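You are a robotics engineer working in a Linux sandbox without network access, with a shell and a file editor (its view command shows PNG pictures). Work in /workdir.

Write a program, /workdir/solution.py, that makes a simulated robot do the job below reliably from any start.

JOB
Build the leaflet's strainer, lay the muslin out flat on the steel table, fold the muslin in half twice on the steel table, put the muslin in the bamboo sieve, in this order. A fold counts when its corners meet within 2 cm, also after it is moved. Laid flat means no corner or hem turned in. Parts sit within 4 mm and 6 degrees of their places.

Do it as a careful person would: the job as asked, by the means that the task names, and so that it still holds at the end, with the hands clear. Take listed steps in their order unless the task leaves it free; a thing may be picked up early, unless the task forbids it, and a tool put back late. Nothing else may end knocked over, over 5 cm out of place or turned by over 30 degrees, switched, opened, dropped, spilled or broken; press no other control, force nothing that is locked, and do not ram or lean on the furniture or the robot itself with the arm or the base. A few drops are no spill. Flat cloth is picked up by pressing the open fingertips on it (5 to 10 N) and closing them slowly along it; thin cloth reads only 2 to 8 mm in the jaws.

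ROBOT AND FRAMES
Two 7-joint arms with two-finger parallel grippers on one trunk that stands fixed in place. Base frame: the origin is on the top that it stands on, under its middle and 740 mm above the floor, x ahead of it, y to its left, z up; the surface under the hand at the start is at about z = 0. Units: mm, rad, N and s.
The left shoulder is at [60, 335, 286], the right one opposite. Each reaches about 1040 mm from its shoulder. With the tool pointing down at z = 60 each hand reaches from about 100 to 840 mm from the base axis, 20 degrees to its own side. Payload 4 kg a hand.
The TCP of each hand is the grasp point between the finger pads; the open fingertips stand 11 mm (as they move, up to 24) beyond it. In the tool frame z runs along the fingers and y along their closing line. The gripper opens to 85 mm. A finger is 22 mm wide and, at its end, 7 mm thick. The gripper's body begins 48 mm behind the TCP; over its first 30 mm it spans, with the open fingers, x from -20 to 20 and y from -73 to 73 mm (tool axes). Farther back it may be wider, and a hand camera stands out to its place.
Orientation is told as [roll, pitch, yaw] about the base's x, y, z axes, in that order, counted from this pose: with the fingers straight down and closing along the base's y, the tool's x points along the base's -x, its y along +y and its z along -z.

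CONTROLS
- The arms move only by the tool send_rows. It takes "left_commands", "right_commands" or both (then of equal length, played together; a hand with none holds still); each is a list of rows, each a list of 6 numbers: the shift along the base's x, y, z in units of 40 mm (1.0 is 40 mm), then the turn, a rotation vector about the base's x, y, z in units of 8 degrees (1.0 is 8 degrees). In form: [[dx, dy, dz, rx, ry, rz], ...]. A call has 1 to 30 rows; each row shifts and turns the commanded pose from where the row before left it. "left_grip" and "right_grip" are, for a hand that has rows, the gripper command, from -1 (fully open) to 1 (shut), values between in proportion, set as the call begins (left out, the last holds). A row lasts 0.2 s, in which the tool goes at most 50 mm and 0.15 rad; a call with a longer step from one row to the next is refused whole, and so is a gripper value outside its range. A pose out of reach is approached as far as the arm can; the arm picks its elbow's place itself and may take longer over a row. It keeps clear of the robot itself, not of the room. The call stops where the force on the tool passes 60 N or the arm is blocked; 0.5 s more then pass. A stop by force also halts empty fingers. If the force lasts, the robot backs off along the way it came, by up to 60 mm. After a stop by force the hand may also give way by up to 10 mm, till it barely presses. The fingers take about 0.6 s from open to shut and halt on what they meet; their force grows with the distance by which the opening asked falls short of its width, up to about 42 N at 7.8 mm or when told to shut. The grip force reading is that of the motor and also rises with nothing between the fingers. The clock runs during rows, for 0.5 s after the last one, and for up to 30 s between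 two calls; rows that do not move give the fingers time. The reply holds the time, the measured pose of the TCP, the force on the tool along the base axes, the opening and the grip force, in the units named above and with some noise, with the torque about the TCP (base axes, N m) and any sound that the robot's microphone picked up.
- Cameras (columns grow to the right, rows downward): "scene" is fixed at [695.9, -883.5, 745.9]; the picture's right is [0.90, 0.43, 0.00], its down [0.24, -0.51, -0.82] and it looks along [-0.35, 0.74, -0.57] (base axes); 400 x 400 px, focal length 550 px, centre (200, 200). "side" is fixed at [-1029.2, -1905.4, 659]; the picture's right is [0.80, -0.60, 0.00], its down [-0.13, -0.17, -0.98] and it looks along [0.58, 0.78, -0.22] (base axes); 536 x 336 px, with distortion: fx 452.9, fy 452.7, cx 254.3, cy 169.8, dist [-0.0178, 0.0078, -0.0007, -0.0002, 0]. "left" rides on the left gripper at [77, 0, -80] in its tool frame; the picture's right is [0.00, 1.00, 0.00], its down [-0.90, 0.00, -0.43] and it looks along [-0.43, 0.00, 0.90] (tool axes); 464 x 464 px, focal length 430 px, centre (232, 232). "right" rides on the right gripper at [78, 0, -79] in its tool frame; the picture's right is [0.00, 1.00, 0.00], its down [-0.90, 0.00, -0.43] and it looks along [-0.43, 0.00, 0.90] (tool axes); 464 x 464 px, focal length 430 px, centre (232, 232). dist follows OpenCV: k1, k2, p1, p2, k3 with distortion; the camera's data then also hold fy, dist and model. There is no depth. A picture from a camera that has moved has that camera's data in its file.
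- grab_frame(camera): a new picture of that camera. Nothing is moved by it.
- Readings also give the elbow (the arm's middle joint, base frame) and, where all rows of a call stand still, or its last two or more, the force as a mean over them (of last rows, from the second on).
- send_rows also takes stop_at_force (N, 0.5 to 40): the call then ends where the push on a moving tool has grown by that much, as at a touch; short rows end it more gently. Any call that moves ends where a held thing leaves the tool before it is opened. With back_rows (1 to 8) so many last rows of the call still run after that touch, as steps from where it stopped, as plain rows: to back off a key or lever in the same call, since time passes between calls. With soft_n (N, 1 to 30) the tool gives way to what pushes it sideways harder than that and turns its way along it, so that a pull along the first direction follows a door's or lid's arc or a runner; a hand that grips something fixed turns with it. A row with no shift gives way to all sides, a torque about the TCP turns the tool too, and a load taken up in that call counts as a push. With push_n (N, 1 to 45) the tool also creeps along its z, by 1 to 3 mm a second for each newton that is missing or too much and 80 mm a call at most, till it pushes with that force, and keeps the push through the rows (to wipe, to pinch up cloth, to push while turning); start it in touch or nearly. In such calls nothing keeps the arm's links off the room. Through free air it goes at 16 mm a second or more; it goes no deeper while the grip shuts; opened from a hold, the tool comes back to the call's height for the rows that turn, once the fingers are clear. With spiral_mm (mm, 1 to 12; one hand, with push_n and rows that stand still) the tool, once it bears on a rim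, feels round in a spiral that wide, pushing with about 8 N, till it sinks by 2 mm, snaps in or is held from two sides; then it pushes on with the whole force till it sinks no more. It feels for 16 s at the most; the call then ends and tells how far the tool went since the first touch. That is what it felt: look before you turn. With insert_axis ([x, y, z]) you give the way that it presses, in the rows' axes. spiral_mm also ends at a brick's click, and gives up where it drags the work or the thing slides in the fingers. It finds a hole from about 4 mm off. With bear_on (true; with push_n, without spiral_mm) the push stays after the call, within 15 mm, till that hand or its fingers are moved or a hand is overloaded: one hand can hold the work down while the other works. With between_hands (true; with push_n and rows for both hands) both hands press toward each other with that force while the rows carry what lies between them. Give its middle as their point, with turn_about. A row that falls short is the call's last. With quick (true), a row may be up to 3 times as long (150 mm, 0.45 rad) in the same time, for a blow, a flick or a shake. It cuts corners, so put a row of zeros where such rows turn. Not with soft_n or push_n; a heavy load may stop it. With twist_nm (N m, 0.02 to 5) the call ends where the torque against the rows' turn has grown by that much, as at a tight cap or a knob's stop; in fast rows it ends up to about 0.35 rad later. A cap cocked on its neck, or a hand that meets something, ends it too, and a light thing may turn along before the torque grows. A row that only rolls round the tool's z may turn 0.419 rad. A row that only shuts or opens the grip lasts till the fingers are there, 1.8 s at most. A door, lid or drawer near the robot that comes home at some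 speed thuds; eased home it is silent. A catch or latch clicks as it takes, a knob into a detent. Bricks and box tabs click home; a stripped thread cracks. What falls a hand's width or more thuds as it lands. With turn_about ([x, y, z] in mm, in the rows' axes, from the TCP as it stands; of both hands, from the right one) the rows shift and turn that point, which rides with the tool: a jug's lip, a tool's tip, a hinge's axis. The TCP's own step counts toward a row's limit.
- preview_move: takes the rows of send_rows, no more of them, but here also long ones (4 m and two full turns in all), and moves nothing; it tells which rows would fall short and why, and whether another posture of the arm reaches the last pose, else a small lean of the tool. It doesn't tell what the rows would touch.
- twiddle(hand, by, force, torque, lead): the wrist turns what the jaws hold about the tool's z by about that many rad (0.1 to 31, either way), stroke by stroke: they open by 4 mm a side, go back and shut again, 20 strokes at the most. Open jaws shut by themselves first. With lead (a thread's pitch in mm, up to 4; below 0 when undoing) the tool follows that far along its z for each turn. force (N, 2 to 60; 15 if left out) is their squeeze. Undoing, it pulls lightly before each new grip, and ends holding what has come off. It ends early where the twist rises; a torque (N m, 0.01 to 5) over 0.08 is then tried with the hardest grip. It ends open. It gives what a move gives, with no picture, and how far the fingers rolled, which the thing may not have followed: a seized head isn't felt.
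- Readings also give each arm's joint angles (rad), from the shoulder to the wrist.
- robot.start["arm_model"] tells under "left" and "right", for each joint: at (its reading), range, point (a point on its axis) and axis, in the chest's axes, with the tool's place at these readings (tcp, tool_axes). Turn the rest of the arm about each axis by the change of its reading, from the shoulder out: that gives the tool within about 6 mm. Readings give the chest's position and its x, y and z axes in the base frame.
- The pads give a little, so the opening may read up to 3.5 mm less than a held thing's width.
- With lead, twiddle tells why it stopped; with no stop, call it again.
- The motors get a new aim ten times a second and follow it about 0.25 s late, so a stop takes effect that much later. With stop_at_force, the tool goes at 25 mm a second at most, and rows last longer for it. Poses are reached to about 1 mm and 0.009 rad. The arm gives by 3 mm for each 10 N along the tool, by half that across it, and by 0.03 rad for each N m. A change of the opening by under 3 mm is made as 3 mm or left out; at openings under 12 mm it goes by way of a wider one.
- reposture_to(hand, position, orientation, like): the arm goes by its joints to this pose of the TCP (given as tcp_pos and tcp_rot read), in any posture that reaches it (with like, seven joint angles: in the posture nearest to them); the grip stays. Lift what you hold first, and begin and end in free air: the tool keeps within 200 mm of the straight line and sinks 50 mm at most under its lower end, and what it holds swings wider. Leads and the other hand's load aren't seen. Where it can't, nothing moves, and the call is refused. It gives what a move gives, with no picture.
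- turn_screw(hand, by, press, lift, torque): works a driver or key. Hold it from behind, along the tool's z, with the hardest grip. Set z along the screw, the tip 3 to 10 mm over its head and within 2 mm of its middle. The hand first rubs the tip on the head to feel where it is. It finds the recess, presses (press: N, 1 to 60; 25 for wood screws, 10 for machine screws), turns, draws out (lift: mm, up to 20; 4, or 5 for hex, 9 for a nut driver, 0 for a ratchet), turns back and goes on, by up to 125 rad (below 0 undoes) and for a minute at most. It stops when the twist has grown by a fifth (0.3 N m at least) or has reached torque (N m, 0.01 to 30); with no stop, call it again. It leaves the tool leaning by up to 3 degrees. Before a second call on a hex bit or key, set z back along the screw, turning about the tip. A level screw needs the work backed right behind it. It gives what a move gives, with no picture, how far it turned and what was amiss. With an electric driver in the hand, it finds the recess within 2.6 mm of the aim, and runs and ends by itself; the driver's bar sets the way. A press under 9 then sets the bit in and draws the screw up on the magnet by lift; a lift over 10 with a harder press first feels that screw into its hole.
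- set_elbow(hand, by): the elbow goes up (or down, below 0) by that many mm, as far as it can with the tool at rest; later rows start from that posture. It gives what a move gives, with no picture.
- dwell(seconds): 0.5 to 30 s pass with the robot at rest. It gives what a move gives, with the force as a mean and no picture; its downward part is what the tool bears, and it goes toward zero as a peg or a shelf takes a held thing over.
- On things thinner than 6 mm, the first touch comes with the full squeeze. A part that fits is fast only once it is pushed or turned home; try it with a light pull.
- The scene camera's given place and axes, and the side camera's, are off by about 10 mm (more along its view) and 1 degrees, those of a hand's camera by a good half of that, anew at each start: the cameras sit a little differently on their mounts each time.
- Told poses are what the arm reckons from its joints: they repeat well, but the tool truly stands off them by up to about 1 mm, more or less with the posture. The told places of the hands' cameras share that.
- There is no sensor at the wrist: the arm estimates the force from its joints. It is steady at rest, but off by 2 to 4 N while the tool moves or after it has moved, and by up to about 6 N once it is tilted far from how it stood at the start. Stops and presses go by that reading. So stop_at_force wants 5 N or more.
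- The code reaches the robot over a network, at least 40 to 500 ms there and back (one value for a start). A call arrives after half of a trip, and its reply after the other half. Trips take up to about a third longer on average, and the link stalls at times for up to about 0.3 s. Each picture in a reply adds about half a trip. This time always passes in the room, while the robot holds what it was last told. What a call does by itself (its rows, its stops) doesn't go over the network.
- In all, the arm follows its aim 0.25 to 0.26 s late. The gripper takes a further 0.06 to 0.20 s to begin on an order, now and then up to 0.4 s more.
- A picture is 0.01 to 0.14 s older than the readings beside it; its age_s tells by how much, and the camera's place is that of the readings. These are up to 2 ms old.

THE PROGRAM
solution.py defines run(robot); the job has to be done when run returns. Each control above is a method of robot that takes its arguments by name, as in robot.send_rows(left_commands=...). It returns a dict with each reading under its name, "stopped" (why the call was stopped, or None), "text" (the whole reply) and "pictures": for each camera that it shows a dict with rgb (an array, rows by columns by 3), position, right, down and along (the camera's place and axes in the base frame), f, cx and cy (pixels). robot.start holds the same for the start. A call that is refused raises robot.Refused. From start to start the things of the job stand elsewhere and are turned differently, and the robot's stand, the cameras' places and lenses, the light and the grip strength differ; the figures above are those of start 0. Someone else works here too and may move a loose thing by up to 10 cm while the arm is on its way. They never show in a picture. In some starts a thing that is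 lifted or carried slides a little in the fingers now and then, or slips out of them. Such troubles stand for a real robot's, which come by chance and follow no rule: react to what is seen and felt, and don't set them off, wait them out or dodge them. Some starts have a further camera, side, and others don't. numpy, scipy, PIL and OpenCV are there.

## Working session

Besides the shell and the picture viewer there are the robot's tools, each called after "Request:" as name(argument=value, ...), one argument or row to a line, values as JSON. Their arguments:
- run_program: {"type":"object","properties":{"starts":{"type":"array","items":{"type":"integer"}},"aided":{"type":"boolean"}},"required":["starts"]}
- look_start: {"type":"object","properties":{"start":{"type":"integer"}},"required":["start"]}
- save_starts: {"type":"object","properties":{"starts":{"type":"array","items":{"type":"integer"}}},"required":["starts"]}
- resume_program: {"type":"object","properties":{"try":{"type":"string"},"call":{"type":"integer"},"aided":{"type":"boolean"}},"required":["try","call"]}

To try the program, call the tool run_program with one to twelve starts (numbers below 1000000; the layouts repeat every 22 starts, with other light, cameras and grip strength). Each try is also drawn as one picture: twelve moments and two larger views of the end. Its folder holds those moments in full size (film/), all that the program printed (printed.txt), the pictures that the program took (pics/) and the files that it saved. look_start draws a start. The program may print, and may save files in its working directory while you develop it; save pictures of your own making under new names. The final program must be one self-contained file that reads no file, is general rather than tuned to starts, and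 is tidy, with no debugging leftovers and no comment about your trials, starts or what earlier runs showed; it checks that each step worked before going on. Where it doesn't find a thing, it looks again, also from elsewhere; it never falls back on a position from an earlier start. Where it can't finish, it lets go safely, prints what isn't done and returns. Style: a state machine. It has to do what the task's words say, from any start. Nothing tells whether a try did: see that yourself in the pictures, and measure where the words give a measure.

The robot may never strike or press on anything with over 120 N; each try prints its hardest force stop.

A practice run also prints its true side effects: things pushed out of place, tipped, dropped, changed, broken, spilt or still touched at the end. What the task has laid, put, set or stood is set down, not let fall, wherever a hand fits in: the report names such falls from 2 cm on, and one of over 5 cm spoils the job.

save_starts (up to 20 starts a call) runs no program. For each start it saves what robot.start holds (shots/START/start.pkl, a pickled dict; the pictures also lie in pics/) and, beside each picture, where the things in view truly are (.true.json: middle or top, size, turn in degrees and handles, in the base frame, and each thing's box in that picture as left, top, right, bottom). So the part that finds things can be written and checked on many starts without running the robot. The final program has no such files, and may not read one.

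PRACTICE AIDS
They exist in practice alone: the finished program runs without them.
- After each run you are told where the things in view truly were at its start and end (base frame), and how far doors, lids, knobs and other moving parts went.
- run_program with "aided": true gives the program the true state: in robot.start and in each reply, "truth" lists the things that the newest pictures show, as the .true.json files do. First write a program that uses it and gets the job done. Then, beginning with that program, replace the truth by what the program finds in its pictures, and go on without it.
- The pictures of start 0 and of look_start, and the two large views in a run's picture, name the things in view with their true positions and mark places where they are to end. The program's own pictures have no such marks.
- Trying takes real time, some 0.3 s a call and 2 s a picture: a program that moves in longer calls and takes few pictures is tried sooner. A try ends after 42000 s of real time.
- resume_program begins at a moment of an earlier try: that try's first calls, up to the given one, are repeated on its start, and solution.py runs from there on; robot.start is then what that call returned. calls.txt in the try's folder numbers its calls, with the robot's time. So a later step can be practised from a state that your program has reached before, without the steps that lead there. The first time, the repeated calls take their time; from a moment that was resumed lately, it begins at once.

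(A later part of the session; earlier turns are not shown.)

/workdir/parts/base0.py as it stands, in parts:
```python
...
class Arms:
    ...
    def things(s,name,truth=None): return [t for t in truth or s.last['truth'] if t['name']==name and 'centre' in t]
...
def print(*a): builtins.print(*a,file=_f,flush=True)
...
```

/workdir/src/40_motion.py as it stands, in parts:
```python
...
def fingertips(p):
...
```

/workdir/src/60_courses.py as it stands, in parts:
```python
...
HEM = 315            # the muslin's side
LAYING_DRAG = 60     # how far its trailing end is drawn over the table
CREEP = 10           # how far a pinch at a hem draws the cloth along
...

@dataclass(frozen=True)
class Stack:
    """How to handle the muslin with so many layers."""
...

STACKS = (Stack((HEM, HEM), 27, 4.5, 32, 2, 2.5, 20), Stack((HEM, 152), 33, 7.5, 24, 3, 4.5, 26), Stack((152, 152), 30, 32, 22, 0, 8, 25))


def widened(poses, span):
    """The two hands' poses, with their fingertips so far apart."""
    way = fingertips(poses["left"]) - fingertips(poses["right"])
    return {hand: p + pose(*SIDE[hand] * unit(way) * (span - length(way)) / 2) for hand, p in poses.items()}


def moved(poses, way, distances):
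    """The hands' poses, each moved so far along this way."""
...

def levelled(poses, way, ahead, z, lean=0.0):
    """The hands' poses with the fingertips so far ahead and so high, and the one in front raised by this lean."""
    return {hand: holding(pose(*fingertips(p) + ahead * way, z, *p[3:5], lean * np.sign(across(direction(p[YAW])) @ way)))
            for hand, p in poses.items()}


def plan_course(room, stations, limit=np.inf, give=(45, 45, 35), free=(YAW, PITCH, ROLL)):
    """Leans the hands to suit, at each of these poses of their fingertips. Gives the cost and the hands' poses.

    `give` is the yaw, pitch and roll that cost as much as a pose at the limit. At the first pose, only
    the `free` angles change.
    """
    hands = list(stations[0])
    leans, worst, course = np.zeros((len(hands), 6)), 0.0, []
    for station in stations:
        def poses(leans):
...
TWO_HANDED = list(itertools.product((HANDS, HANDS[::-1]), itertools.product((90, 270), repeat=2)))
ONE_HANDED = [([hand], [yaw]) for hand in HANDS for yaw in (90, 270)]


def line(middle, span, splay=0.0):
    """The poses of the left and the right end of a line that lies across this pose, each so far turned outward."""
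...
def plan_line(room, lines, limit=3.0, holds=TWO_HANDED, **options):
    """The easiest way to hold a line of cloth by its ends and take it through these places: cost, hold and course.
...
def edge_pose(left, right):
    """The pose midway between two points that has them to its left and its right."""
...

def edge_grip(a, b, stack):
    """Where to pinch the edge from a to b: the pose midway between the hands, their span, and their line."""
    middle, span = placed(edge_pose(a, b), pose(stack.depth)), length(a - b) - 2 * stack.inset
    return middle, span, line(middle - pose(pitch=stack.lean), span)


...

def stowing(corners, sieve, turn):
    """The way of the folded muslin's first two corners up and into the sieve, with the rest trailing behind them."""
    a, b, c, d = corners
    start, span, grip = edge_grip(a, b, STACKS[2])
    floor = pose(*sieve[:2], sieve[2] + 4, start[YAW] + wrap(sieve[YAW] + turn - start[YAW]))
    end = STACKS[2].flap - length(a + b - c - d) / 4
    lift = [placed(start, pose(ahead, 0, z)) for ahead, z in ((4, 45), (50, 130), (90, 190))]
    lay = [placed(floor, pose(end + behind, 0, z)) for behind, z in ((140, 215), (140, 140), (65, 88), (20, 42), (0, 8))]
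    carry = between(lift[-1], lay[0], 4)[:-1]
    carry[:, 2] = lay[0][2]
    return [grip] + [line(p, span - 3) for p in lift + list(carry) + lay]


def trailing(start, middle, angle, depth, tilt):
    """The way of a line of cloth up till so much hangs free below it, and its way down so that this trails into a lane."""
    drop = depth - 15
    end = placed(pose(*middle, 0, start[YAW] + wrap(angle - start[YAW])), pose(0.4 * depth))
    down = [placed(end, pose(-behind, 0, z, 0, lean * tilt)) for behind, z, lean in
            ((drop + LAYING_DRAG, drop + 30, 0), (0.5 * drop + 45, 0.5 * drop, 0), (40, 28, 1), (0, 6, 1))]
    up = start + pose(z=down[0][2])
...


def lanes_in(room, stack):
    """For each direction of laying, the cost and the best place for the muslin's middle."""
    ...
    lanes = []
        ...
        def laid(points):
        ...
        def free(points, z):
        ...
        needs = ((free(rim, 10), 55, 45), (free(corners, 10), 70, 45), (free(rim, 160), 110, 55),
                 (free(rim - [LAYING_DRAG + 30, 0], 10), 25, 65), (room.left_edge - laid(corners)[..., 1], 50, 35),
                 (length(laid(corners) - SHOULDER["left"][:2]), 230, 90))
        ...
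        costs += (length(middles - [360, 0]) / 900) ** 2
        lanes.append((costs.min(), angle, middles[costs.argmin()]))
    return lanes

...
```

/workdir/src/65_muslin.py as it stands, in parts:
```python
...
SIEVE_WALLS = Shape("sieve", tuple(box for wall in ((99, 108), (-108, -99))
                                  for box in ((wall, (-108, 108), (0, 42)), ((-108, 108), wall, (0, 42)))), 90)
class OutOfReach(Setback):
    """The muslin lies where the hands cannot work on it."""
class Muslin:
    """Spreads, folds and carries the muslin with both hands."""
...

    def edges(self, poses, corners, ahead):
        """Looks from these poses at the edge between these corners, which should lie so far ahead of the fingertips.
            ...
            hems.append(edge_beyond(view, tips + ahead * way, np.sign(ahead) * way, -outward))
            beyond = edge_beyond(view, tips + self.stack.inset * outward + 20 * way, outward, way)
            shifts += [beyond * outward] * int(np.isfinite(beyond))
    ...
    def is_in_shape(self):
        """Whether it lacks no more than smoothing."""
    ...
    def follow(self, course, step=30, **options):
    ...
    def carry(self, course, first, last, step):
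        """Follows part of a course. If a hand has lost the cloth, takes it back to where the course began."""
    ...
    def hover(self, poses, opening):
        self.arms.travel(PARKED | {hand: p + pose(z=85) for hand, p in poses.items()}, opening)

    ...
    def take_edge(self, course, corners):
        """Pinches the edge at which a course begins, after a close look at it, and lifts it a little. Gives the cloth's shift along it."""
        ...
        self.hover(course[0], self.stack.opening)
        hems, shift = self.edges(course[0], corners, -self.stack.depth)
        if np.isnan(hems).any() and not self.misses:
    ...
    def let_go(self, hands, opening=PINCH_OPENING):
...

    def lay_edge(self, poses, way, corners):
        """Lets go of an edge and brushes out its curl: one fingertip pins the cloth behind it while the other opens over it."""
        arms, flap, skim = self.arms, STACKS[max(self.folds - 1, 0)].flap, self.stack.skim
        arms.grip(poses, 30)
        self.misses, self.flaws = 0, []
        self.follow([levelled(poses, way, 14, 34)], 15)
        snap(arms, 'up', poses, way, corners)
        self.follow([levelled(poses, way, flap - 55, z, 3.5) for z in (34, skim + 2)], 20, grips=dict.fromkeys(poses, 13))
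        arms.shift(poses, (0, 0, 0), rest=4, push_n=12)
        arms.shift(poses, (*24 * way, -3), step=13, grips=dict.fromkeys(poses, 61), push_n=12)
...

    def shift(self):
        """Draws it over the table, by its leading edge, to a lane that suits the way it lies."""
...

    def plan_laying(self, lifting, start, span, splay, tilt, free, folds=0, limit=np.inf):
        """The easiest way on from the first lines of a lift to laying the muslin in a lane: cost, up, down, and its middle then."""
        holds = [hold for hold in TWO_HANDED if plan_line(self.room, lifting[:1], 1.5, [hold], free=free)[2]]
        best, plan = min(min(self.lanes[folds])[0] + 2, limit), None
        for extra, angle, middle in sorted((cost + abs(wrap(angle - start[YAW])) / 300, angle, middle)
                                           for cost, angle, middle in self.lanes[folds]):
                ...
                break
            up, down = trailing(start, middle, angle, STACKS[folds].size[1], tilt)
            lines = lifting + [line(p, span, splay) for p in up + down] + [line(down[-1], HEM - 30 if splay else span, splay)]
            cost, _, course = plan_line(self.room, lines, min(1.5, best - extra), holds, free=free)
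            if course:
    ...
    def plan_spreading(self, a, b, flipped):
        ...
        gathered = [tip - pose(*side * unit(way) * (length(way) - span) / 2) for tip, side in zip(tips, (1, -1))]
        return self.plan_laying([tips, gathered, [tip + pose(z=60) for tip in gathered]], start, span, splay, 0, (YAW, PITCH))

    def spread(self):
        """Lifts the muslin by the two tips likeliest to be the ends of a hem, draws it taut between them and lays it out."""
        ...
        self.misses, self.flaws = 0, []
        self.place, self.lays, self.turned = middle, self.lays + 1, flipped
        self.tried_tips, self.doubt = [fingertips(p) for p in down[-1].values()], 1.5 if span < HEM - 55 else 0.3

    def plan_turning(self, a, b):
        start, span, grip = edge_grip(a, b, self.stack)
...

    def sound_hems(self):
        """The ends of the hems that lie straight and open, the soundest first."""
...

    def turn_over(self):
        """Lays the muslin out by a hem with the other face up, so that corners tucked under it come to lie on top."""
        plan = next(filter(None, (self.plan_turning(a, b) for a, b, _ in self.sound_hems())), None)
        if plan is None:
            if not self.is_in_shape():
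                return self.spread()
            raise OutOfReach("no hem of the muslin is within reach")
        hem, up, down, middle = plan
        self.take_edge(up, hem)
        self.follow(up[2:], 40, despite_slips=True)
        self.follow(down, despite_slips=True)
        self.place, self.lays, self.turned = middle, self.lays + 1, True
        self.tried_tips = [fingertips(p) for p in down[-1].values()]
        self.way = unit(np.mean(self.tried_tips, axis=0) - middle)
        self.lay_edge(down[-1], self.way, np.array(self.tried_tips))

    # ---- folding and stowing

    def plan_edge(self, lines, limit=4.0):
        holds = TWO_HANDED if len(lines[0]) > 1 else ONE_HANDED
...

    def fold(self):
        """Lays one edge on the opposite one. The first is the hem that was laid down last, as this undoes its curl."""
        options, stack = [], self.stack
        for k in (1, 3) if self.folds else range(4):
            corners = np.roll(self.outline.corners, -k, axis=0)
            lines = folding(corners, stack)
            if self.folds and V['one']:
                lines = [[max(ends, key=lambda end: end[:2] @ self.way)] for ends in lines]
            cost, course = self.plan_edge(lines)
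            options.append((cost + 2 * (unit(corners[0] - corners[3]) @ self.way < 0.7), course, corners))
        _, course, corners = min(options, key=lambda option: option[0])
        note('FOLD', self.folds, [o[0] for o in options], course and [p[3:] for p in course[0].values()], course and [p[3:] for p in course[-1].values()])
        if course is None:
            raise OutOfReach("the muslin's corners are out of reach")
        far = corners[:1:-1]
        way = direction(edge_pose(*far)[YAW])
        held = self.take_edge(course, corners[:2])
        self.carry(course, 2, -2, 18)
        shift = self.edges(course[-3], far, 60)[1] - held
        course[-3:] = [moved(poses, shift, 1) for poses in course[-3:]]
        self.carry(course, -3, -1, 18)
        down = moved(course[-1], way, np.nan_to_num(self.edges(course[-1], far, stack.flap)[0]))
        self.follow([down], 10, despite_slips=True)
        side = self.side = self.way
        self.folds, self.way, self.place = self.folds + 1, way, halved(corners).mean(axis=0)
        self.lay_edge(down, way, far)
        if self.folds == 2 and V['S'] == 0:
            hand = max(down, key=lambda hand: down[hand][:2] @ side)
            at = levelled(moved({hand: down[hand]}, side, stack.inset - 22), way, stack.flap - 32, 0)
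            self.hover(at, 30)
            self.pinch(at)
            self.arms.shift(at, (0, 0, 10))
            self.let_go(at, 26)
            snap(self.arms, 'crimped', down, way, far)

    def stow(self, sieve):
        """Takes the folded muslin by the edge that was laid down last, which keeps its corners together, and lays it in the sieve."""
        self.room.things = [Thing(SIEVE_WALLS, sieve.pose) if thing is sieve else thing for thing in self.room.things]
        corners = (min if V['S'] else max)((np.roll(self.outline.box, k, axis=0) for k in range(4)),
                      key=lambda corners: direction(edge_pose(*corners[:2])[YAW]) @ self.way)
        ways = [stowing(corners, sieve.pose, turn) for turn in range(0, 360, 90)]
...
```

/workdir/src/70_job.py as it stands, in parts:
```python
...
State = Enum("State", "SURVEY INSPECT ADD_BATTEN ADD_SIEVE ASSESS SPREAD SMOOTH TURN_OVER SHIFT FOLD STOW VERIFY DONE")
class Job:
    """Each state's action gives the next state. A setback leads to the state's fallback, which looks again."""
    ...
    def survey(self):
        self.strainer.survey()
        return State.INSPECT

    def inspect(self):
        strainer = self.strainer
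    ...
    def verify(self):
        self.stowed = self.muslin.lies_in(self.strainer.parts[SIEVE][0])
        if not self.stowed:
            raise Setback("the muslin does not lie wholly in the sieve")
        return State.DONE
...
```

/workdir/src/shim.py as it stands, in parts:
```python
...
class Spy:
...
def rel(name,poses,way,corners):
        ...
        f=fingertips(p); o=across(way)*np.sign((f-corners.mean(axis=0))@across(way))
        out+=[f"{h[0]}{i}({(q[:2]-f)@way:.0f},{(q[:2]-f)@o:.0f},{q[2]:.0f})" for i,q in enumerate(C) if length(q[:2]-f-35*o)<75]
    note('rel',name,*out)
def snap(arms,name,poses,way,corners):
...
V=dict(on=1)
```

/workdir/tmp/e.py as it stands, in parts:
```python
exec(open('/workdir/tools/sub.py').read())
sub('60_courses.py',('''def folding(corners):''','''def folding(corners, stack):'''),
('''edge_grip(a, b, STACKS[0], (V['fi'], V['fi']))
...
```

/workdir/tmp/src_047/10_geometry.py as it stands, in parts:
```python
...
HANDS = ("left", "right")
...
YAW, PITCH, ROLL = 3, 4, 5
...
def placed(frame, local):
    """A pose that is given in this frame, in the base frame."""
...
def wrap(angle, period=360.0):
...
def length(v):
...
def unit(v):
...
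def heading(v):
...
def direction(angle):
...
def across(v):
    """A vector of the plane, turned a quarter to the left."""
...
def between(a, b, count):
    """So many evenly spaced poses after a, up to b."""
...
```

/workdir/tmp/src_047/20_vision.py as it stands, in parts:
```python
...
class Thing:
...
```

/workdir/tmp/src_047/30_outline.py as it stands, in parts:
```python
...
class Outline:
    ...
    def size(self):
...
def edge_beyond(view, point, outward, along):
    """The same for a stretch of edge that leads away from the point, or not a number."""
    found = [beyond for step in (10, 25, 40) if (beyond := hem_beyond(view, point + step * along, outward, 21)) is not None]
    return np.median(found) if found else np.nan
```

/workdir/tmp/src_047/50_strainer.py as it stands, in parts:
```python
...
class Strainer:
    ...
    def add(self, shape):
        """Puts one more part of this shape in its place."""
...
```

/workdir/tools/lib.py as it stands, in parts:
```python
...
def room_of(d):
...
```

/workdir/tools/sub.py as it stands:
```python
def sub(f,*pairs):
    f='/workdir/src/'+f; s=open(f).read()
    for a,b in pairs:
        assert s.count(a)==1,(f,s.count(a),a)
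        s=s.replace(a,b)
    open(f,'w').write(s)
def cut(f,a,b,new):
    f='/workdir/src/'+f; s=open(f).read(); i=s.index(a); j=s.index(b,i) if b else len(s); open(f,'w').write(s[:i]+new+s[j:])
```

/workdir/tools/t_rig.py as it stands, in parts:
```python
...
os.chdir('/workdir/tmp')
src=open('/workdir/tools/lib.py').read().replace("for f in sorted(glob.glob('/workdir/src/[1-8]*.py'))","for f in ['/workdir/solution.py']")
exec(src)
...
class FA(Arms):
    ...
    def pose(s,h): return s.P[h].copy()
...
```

View /workdir/tmp/v.png

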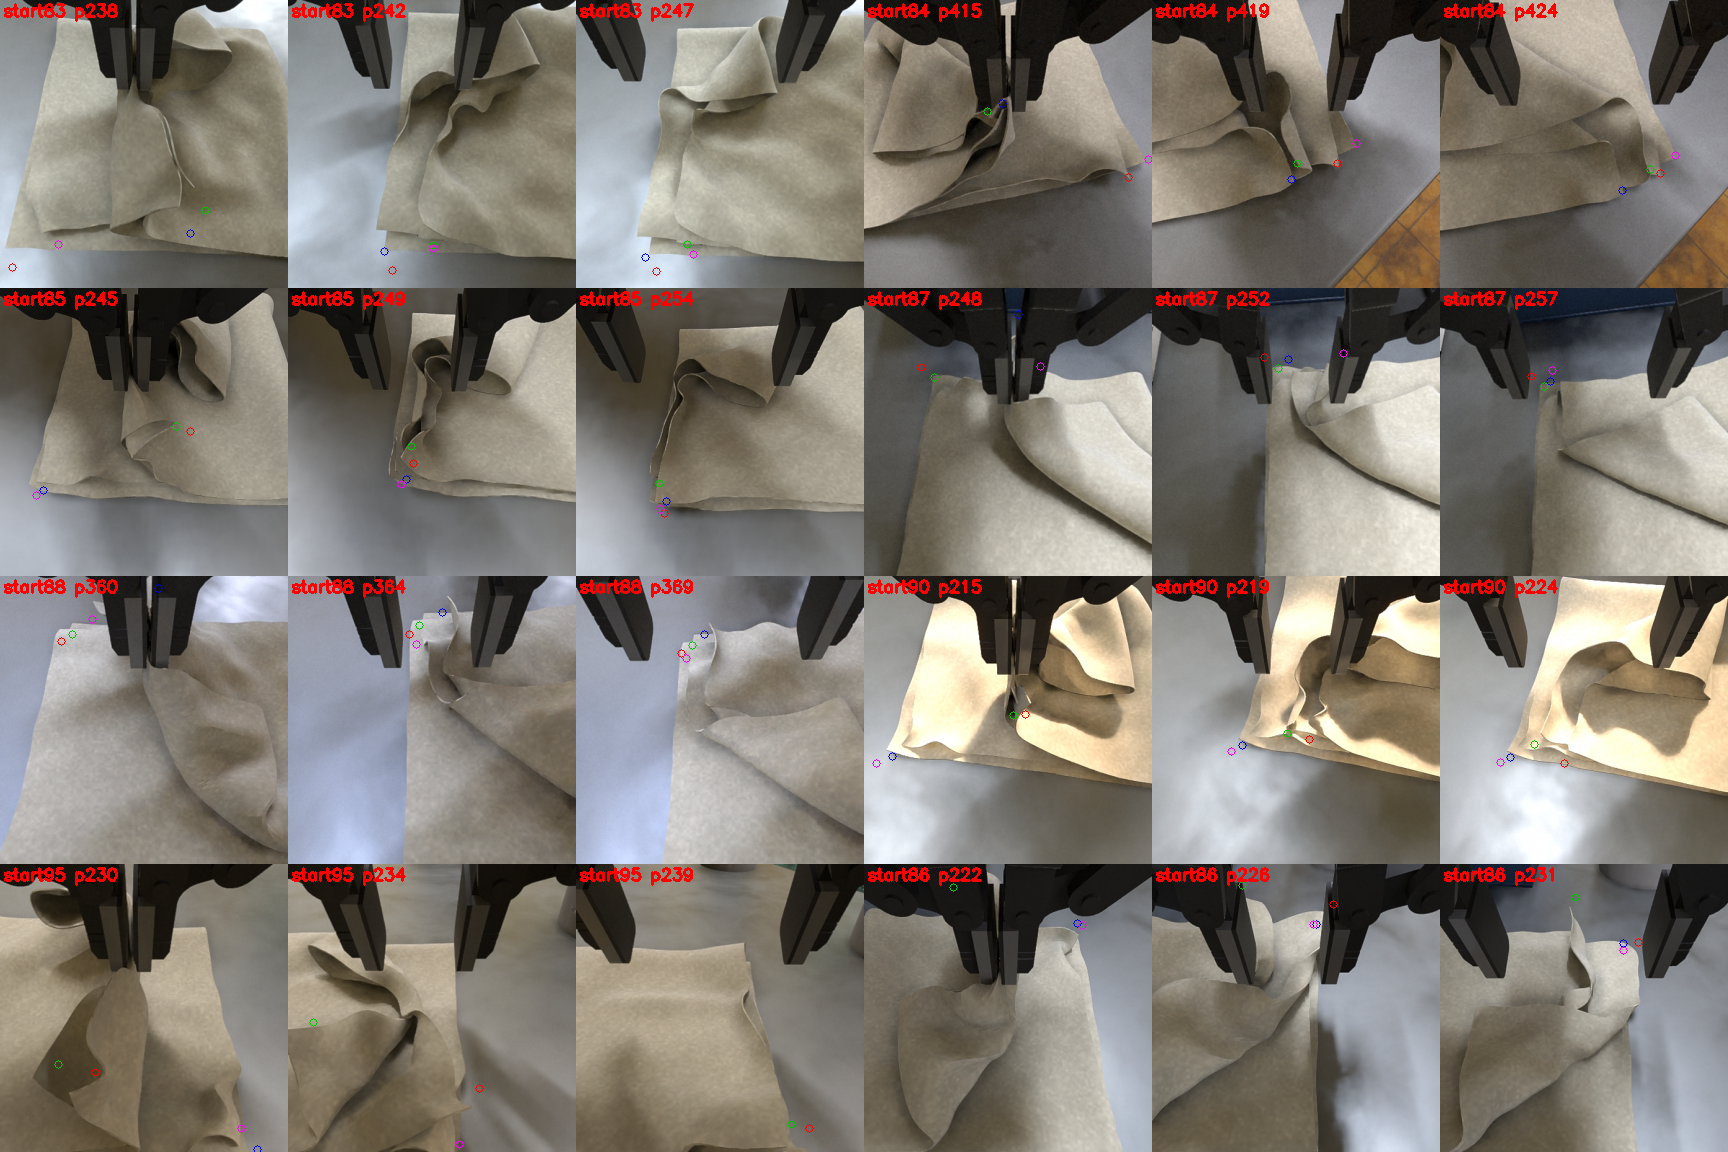

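```bash
cd /workdir; for d in runs/046*; do grep -m1 VAR $d/log.txt | grep -q "'direct': 0" && { echo == $d; awk '/STATE FOLD/{on=1} on' $d/log.txt | grep -E 'FOLD|pinched|rel |LOOK|SETB' | head -16| sed -e 's/ t[0-9]* r[0-9]*\]//' -e 's/\[(\[\[.*\]\], / /' -e 's/  */ /g' | cut -c1-150; }; done; sed -n '/def double/,/def stow/p' tmp/src_046/65_muslin.py | head -50
```

```text
== runs/046_start59
[315 STATE FOLD
[315 FOLD 0 [(2.27), (1.64), (0.85), (1.43)]
[318 rel b l1(-6,22,2) r2(-24,25,1)
[321 pinched [1.6, 2.1]
[332 rel u l0(29,24,9) l1(11,23,14) r2(22,22,22) r3(34,25,20)
[345 rel s 0(22,148,9) 1(-5,142,15) 2(44,-134,15) 3(46,-139,16)
[349 LOOK 2 0.45 [283.6 158. 303.2 150.9] [ 2.5 6.7 6.6 11.7] [369.5 70.9] 21.0, 0.46, [5, 29, 280, 283, 285, 288])]
[365 LOOK 2 0.47 [294.1 153.6 313. 156.1] [ 1.4 2.7 4.2 11. ] [365. 71.7] 15.0, 0.48, [8, 23, 290, 292, 296, 299])]
[365 STATE FOLD
[365 FOLD 1 [(1.39)]
[368 rel m 0(145,77,8) 1(150,54,12) 2(-144,81,5) 3(-147,88,7)
[371 pinched [7.6, 3.9]
[372 rel p 0(135,76,8) 1(136,54,13) 2(-133,75,5) 3(-137,83,6)
[375 rel h 0(39,10,5) 1(35,38,40) 2(-20,61,35) 3(12,-7,1)
[379 rel s 0(-126,-14,1) 1(-118,47,5) 2(-136,69,1) 3(-165,3,14)
[383 LOOK 2 0.24 [165.4 156. 146. 143.4] [7.3 9.5 9.4 0.4] [315.4 4.1] 34.0, 0.26, [29, 45, 62, 65, 74, 84])]
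== runs/046_start61
[237 STATE FOLD
[237 FOLD 0 [(3.04), (2.04), (2.11), (1.89)]
[240 rel b l2(-7,23,1) r1(-12,18,4)
[243 pinched [1.9, 6.5]
[254 rel u l2(4,21,16) l3(42,19,1) r0(31,28,1) r1(15,25,13)
[269 rel s 0(66,-142,1) 1(42,-132,12) 2(14,140,17) 3(54,134,1)
[273 LOOK 2 0.48 [283.1 176.2 302.7 152.9] [ 1.5 1.3 18.7 20.4] [392.1 179.3] 22.0, 0.49, [29, 44, 266, 274, 276, 288])]
[273 STATE FOLD
[273 FOLD 1 [(0.60), (0.43)]
[276 rel m 0(-136,105,1) 1(-126,80,12) 2(145,46,17) 3(140,86,1)
[279 pinched [2.4, 6.5]
[280 rel p 0(-123,106,1) 1(-110,81,12) 2(138,42,17) 3(133,83,1)
[283 rel h 0(-12,113,47) 1(-16,92,72) 2(11,45,31) 3(11,76,32)
[287 rel s 0(-131,100,1) 1(-110,79,15) 2(-122,40,1) 3(-119,60,1)
[290 LOOK 2 0.26 [156.1 153.2 195. 147.9] [ 5.3 1.9 8.8 27.4] [285.7 16. ] 23.0, 0.27, [20, 25, 32, 41, 43, 60])]
[299 rel b
== runs/046_start64
[175 STATE FOLD
[175 FOLD 0 [(3.32), (1.97), inf, (5.32)]
[179 rel b l2(-13,46,8) r1(-5,41,10)
[182 pinched [1.6, 1.6]
[193 rel u l2(8,43,14) l3(29,47,1) r1(35,36,12)
[207 rel s 0(76,-134,7) 1(53,-131,4) 2(29,139,9) 3(49,145,1)
[212 LOOK 2 0.48 [287.4 165.2 303.4 162.1] [ 3. 4.8 15.4 18.4] [ 253.2 -105.6] 19.0, 0.5, [23, 23, 271, 277, 277, 281])]
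[245 LOOK 2 0.49 [302.9 160.7 305.5 163.1] [ 2.1 13.9 1. 0.4] [ 249.9 -103.5] 12.0, 0.51, [29, 36, 298, 298, 304, 308])]
[245 STATE FOLD
[245 FOLD 1 [(0.78), (0.62)]
[248 rel m 0(151,-74,7) 1(152,-39,1) 2(-147,-48,7) 3(-154,-76,1)
[251 pinched [2.3, 2.3]
[252 rel p 0(137,-73,7) 1(137,-37,1) 2(-132,-47,5) 3(-141,-74,1)
[255 rel h 0(17,-60,29) 1(15,-43,43) 2(-14,-57,45) 3(-3,-76,36)
[259 rel s 0(-36,-53,1) 1(-6,-16,1) 2(-130,-58,1) 3(-87,-77,1)
[262 LOOK 2 0.22 [163.7 141.9 160.8 136.2] [ 2.9 6.8 1.3 16.2] [276.2 -8.6] 28.0, 0.24, [48, 48, 56, 94, 101, 131])]
== runs/046_start70
```

```bash
cd /workdir; cp -r src tmp/src_048; cat > tmp/e1.py <<'EOF'
exec(open('/workdir/tools/sub.py').read())
cut('60_courses.py','LAYING_DRAG = 60','@dataclass','''
# The fingertips' ways down with hanging cloth: how far beyond the middle of its place, how high, and how far pointing back.
SPREADING = ((-234, 330, 0), (-69, 150, 0), (86, 28, 0), (126, 6, 0))
LAYING = ((-234, 330, 0), (-69, 150, 0), (96, 34, 20), (140, 8, 20))
FOLDING = ((-135, 325, 0), (-60, 275, 0), (60, 195, 0), (115, 115, 0), (45, 86, 0), (-8, 48, -5), (-48, 18, -20))


''')
cut('60_courses.py','STACKS = (','def widened','''STACKS = (Stack((HEM, HEM), 35, 8.5, 28, 2, 2.5, 15), Stack((HEM, 152), 39, 10.5, 24, 3, 4.5, 15), Stack((152, 152), 41, 9, 20, 4, 8, 25))


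''')
cut('60_courses.py','def levelled','def plan_course','''def raised(poses, z):
    return {hand: p + pose(z=z) for hand, p in poses.items()}


''')
cut('60_courses.py','def edge_grip','def stowing','''def edge_grip(a, b, stack, flipped=True):
    """Where to pinch the edge from a to b: the pose midway between the hands, their span, and their line.

    Cloth that trails behind this pose comes to lie flipped, or else with the same face up.
    """
    middle, span = placed(edge_pose(a, b), pose(stack.depth, yaw=0 if flipped else 180)), length(a - b) - 2 * stack.inset
    return middle, span, line(middle + pose(pitch=-stack.lean if flipped else stack.lean), span)


''')
cut('60_courses.py','def trailing','def lanes_in','''def trailing(start, middle, angle, path):
    """The way of a line of cloth up till it hangs free, and its way down this path into a lane."""
    lane = pose(*middle, 0, start[YAW] + wrap(angle - start[YAW]))
    down = [placed(lane, pose(ahead, 0, z, 0, tilt)) for ahead, z, tilt in path]
    up = start + pose(z=down[0][2])
    return [up, *between(up, down[0], 1 + int(abs(lane[YAW] - start[YAW]) / 35))], down


''')
sub('60_courses.py',("free(rim - [LAYING_DRAG + 30, 0], 10)","free(rim - [90, 0], 10)"),("ONE_HANDED = [([hand], [yaw]) for hand in HANDS for yaw in (90, 270)]\n",""),
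('''        lanes.append((costs.min(), angle, middles[costs.argmin()]))
''','''        cost, (a, b, c, d) = costs.min(), laid(corners)[costs.argmin()]
        if stack is not STACKS[0]:
            next_edges = ((a, c), (d, b)) if stack is STACKS[1] else ((c, d),)
            cost += min(3, *(plan_line(room, [edge_grip(*edge, stack)[2]], free=(PITCH,))[0] for edge in next_edges))
        lanes.append((cost, angle, middles[costs.argmin()]))
'''))
cut('65_muslin.py','    def lay_edge','    def shift','''    def lay_edge(self, poses, way, corners):
        """Lets go of an edge, and gives it room to open out."""
        self.arms.grip(HANDS, 24)
        self.follow([raised(moved(poses, way, 14), 30)], 15)
        snap(self.arms, 'up', poses, way, corners)
        self.follow([raised(moved(poses, way, 14), 70)], 25)
        self.way, self.misses, self.flaws = way, 0, []

''')
sub('65_muslin.py',("PARKED | {hand: p + pose(z=85) for hand, p in poses.items()}","raised(poses, 85)"),
("def plan_laying(self, lifting, start, span, splay, tilt, free, folds=0, limit=np.inf):","def plan_laying(self, lifting, start, span, splay, path, folds=0):"),
('''        holds = [hold for hold in TWO_HANDED if plan_line(self.room, lifting[:1], 1.5, [hold], free=free)[2]]
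        best, plan = min(min(self.lanes[folds])[0] + 2, limit), None
''','''        leeway = {"free": (YAW, PITCH)} if splay else {"free": (PITCH,), "give": (22, 40, 35)}
        holds = [hold for hold in TWO_HANDED if plan_line(self.room, lifting[:1], 2, [hold], **leeway)[2]]
        best, plan = min(self.lanes[folds])[0] + 3, None
'''),("trailing(start, middle, angle, STACKS[folds].size[1], tilt)","trailing(start, middle, angle, path)"),
("min(1.5, best - extra), holds, free=free)","min(2, best - extra), holds, **leeway)"),
("start, span, splay, 0, (YAW, PITCH))","start, span, splay, SPREADING)"))
cut('65_muslin.py','    def plan_turning','    def sound_hems','''    def plan_by_edge(self, edge, flipped, path, folds=0):
        start, span, grip = edge_grip(*edge, self.stack, flipped)
        plan = self.plan_laying([grip, line(start + pose(z=60), span - 2)], start, span - 2, 0, path, folds)
        note('PAIR', 0, edge[0], 0, edge[1], 0, 'TURN', flipped, plan and (plan[0], plan[1][0], plan[2][-1]))
        return plan and (plan[0], np.array(edge), *plan[1:])

''')
cut('65_muslin.py','    def turn_over','    # ---- folding and stowing','''    def turn_over(self):
        """Lays the muslin out by a hem. If it is in shape already, it is flipped, so that corners tucked under it come to lie on top."""
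        flipped = bool(self.is_in_shape() and self.flaws)
        plan = next(filter(None, (self.plan_by_edge(hem[:2], flipped, LAYING) for hem in self.sound_hems())), None)
        if plan is None:
            if not self.is_in_shape():
                return self.spread()
            raise OutOfReach("no hem of the muslin is within reach")
        _, hem, up, down, middle = plan
        self.take_edge(up, hem)
        self.follow(up[2:], 40, despite_slips=True)
        self.follow(down[:-1] + [raised(down[-1], V['z'])], despite_slips=True)
        self.place, self.lays, self.turned = middle, self.lays + 1, flipped or self.turned
        self.tried_tips = [fingertips(p) for p in down[-1].values()]
        self.lay_edge(down[-1], unit(np.mean(self.tried_tips, axis=0) - middle), np.array(self.tried_tips))

''')
cut('65_muslin.py','    def plan_edge',None,'''    def fold(self):
        """Lifts the muslin by an edge, lays half of it down flipped, and brings that edge back onto the opposite one.

        The pinched edge thus keeps its face up, and the crease that the fingers leave turns it down, not up.
        """
        edges = [self.outline.corners[[k, (k + 1) % 4]] for k in ((1, 3) if self.folds else range(4))]
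        plans = filter(None, (self.plan_by_edge(edge, True, FOLDING, self.folds + 1) for edge in edges))
        plan = min(plans, key=lambda plan: plan[0] - V['hem'] * direction(edge_pose(*plan[1])[YAW]) @ self.way, default=None)
        note('FOLD', self.folds, plan and (plan[0], direction(edge_pose(*plan[1])[YAW]) @ self.way))
        if plan is None:
            raise OutOfReach("the muslin's corners are out of reach")
        _, edge, up, down, middle = plan
        tips = np.array([fingertips(p) for p in down[-1].values()])
        way = unit(tips.mean(axis=0) - middle)
        far = max(tips, tips[::-1], key=lambda tips: direction(edge_pose(*tips)[YAW]) @ way)
        held = self.take_edge(up, edge) @ across(direction(edge_pose(*edge)[YAW])) * -across(way)
        snap(self.arms, 'j', up[1], direction(edge_pose(*edge)[YAW]), edge)
        self.follow(up[2:], 40, despite_slips=True)
        self.follow(down[:-2], 22, despite_slips=True)
        self.folds, self.place = self.folds + 1, middle
        stack = STACKS[self.folds - 1]
        for k in (-3, -2):
            self.follow([down[k]], 18, despite_slips=True)
            shift = self.edges(down[k], far, 60, stack)[1]
            rel('m', down[k], way, far)
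            down[k:] = [moved(poses, shift - held, shift.any()) for poses in down[k:]]
        self.follow(down[-1:], 18, despite_slips=True)
        last = moved(down[-1], way, np.nan_to_num(self.edges(down[-1], far, stack.flap + 12, stack)[0]) + 12)
        self.follow([raised(last, stack.skim - 13 + V['z'])], 10, despite_slips=True)
        self.lay_edge(last, way, far)

    def stow(self, sieve):
        """Takes the folded muslin by its last crease and lays it in the sieve."""
        self.room.things = [Thing(SIEVE_WALLS, sieve.pose) if thing is sieve else thing for thing in self.room.things]
        corners = max((np.roll(self.outline.box, k, axis=0) for k in range(4)),
                      key=lambda corners: direction(edge_pose(*corners[:2])[YAW]) @ self.way)
        plans = [plan_line(self.room, stowing(corners, sieve.pose, turn), 4, give=(22, 40, 35), free=(PITCH,)) for turn in range(0, 360, 90)]
        cost, _, course = min(plans, key=lambda plan: plan[0])
        note('STOW', cost)
        if course is None:
            raise OutOfReach("the folded muslin is out of reach")
        self.take_edge(course, corners[:2])
        self.carry(course, 2, -4, 25)
        self.follow(course[-4:], 15, despite_slips=True)
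        self.let_go(course[0], 26)
''')
sub('65_muslin.py',("def edges(self, poses, corners, ahead):","def edges(self, poses, corners, ahead, stack):"),("tips + self.stack.inset * outward","tips + stack.inset * outward"),
("self.edges(course[0], corners, -self.stack.depth)","self.edges(course[0], corners, -self.stack.depth, self.stack)"),
("        self.place, self.lays, self.turned = middle, self.lays + 1, flipped\n        self.tried_tips, self.doubt = [fingertips(p) for p in down[-1].values()], 1.5 if span < HEM - 55 else 0.3\n",
"        self.place, self.lays, self.turned = middle, self.lays + 1, flipped\n        self.tried_tips, self.doubt = [fingertips(p) for p in down[-1].values()], 1.5 if span < HEM - 55 else 0.3\n        self.way = unit(np.mean(self.tried_tips, axis=0) - middle)\n"))
sub('30_outline.py',("outward, 21)","outward, 28)"))
sub('shim.py',("if length(q[:2]-f-35*o)<75]","if length(q[:2]-f-35*o-(70*way if name=='m' else 0))<(90 if name=='m' else 75)]"))
sub('70_job.py',("        return State.INSPECT\n\n    def verify","        return State.VERIFY if V.get('on') else State.INSPECT\n\n    def verify"),("        if not self.stowed:\n            raise","        if not self.stowed and not V.get('on'):\n            raise"))
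EOF
python3 tmp/e1.py
cat > tmp/r_full.py <<'EOF'
V.update(hem=2,z=0)
def run(robot):
  try:
    k=int(np.sum(robot.start['pictures']['scene']['rgb'][::50,::50]))
    V.update(hem=(2,-2)[k%2],z=(0,9)[k//2%2]); note('VAR',V)
    job=Job(Spy(robot)); a,f,n=job.states[State.ASSESS]; job.states[State.ASSESS]=(a,f,12); job.run()
  except Exception as e: note(traceback.format_exc()); print('EXC',e)
EOF
tools/mk.sh tmp/r_full.py; python3 tools/t_rig.py 042_start56 1:0:turn_over,3:0:fold,4:1:fold,5:2:stow 2>&1 | grep -v hems | cut -c1-170
cat > tmp/t1.py <<'EOF'
# chain of plans in each layout, from each good lane
import time
exec(open('/workdir/tools/lib.py').read())
note=lambda *a:0
seen=set()
def show(p): return '--' if not p else '%.1f@%d,%d '%(p[0],*p[4])+'/'.join(''.join('%+d'%round(v) for v in q[4:]) for c in (p[2][0],p[3][-1]) for q in c.values())+' y%d'%wrap(np.subtract(*[q[3] for q in p[3][-1].values()]),180)
for f in sorted(glob.glob('/workdir/runs/04[2-8]*/state.pk')):
    d=f[:-9]; n=int(d.split('start')[1])%22
    if n in seen or n not in eval(sys.argv[1]): continue
    seen.add(n); room=room_of(d); t=time.time(); M=Muslin(None,room); print('layout',n,round(time.time()-t))
    for k in (1,2): print('   ',[(round(c,1).item(),a) for c,a,m in sorted(M.lanes[k])[:9]])
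    for cost,angle,middle in sorted(M.lanes[0])[:1]:
        corners=middle+HEM/2**.5*direction(angle+np.array([-45,45,135,225])).T
        for k in range(4):
            t=time.time(); M.folds=0; p=M.plan_by_edge(corners[[k,(k+1)%4]],True,FOLDING,1); s=f'  {angle} e{k} '+show(p)
            if p:
                w=unit(np.mean([fingertips(q) for q in p[3][-1].values()],axis=0)-p[4]); c=p[4]+np.array([(75,-156),(75,156),(-75,156),(-75,-156)])@[w,across(w)]
                M.folds=1; p=min(filter(None,(M.plan_by_edge(c[[j,(j+1)%4]],True,FOLDING,2) for j in (1,3))),key=lambda p:p[0],default=None); s+=' w%d | '%heading(w)+show(p)
            if p:
                w=unit(np.mean([fingertips(q) for q in p[3][-1].values()],axis=0)-p[4]); c=p[4]+np.array([(-75,75),(-75,-75),(75,-75),(75,75)])@[w,across(w)]
                sv=room.things[2]; room.things[2]=Thing(SIEVE_WALLS,sv.pose)
                s+=' w%d | %.1f'%(heading(w),min(plan_line(room,stowing(c,sv.pose,turn),4,give=(22,40,35),free=(PITCH,))[0] for turn in range(0,360,90))); room.things[2]=sv
            print(s,round(time.time()-t),'s',flush=True)
EOF
python3 tmp/t1.py 1,20,12,7,4
```

```text
hemcosts [(0.75), (2.08), (3.04)]
PAIR 0 [256.7  13. ] 0 [499.7 204.1] 0 TURN False ((0.3311958779728531), {'left': array([472.9, 192.8,  24.3, 
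pinched [2, 2]
-- turn_over cpu 1 robot 23
PAIR 0 [399.5 -32.9] 0 [548.4 243.8] 0 TURN True ((0.23534352816656703), {'right': array([406.1,  -4.6,  24.3
PAIR 0 [548.4 243.8] 0 [277.7 391.7] 0 TURN True None
PAIR 0 [277.7 391.7] 0 [123.9 119.9] 0 TURN True ((0.46258386772403404), {'left': array([274.2, 370. ,  26.5,
PAIR 0 [123.9 119.9] 0 [399.5 -32.9] 0 TURN True ((0.5621517385193682), {'left': array([156.5, 110.6,  26. , 
FOLD 0 ((0.5621517385193682), (0.9905744032363704))
pinched [2, 2]
-- fold cpu 2 robot 31
PAIR 0 [545.3 246.2] 0 [408.8 320.8] 0 TURN True None
PAIR 0 [259.2  45.9] 0 [395.5 -33.5] 0 TURN True ((0.45591526003831984), {'left': array([278.2,  45.6,  26.6,
FOLD 1 ((0.45591526003831984), (0.9932944389102215))
pinched [2, 2]
-- fold cpu 0 robot 31
STOW 0.87
pinched [2, 2]
-- stow cpu 5 robot 31
layout 7 7
    [(0.2, 165), (0.2, 180), (0.2, 0), (0.2, 345), (0.3, 315), (0.3, 150), (0.4, 135), (0.4, 15), (0.5, 30)]
    [(0.2, 0), (0.2, 90), (0.2, 255), (0.2, 240), (0.2, 225), (0.2, 285), (0.2, 105), (0.2, 75), (0.2, 345)]
  240 e0 0.5@350,50 -12-2/+0+2/-12-14/+0+20 y0 w180 | 0.4@350,0 -24+3/-6-3/-24+20/-6-20 y-6 w-90 | 1.4 3 s
  240 e1 0.3@300,70 +0-2/+0+2/+0-20/-6+26 y0 w-15 | 0.4@330,0 -12+3/-18-3/-12+26/-18-20 y-6 w-105 | 1.4 3 s
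  240 e2 -- 0 s
  240 e3 0.7@350,50 -18+2/-18+2/+0+2/-6+14 y0 w180 | 0.4@350,0 -24+3/-6-3/-24+20/-6-20 y-6 w-90 | 1.4 3 s
layout 12 7
    [(0.2, 165), (0.2, 180), (0.2, 120), (0.2, 345), (0.2, 135), (0.2, 330), (0.3, 300), (0.3, 0), (0.4, 15)]
    [(0.2, 0), (0.2, 90), (0.2, 240), (0.2, 255), (0.2, 285), (0.2, 105), (0.2, 345), (0.2, 270), (0.2, 15)]
  240 e0 0.6@360,70 -6-2/+0+2/-6-8/+0+20 y0 w164 | 0.5@360,0 -24+3/-6-3/-24+20/-6-20 y-6 w-90 | 1.4 4 s
  240 e1 0.2@330,70 +0-2/+0-2/+0-20/+6-20 y0 w-15 | 0.4@360,0 -18+3/-12-3/-18+20/-12-20 y-5 w-90 | 1.4 3 s
  240 e2 -- 0 s
  240 e3 0.4@360,70 -18+2/-6+2/-6+14/-6+20 y0 w149 | 0.5@360,0 -18+3/-12-3/-18+8/-12-20 y0 w-90 | 1.4 4 s
layout 20 7
    [(0.2, 345), (0.2, 330), (0.3, 180), (0.3, 150), (0.3, 165), (0.4, 15), (0.4, 0), (0.5, 315), (0.5, 195)]
    [(0.2, 345), (0.2, 105), (0.2, 270), (0.2, 0), (0.2, 255), (0.2, 15), (0.2, 75), (0.3, 120), (0.3, 60)]
  225 e0 -- 0 s
  225 e1 1.5@310,140 +0-2/+36+2/+0-20/+6+20 y0 w-30 | 0.9@260,-40 -12+3/-18-3/-12-4/-18-14 y5 w-120 | 1.3 4 s
  225 e2 1.1@250,0 -6-2/+12-2/-6-14/+0-26 y0 w0 | 0.5@270,0 -6+3/-24-3/-6+14/-24-20 y-6 w-105 | 1.6 3 s
  225 e3 -- 0 s
layout 1 8
    [(0.2, 345), (0.3, 330), (0.3, 165), (0.5, 150), (0.6, 315), (0.7, 135), (0.8, 0), (0.9, 180), (1.4, 15)]
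    [(0.2, 270), (0.2, 15), (0.2, 255), (0.2, 75), (0.2, 90), (0.2, 285), (0.2, 105), (0.2, 120), (0.2, 345)]
  240 e0 0.7@310,170 -18-2/+0+2/+12-8/-6+14 y0 w149 | 0.5@290,40 -6+3/-24-3/-6+26/-30-20 y-6 w-105 | 3.2 3 s
  240 e1 0.5@290,270 +0-2/+0+2/+0-26/+6+26 y0 w-15 | 0.5@290,40 -6+3/-24-3/-12+14/-24-14 y0 w-105 | 3.2 3 s
  240 e2 -- 0 s
  240 e3 -- 0 s
layout 4 7
    [(0.2, 165), (0.2, 180), (0.2, 0), (0.2, 150), (0.2, 345), (0.2, 135), (0.3, 330), (0.4, 15), (0.4, 300)]
    [(0.2, 0), (0.2, 255), (0.2, 240), (0.2, 105), (0.2, 75), (0.2, 270), (0.2, 90), (0.2, 345), (0.2, 15)]
  240 e0 0.5@340,50 -12-2/+0+2/-12-14/+0+20 y5 w180 | 0.5@340,0 -24+3/-6-3/-24+32/-6-20 y-6 w-90 | 1.7 3 s
  240 e1 0.3@300,70 +0-2/+0+2/+0-20/-6+26 y0 w-15 | 0.4@320,0 -12+3/-18-3/-12+20/-18-20 y-6 w-105 | 1.7 3 s
  240 e2 -- 0 s
  240 e3 0.6@330,70 -24+2/-18+2/-18+14/-6+14 y-6 w149 | 0.5@320,0 -12+3/-18-3/-12+20/-18-20 y-6 w-105 | 1.7 4 s
```

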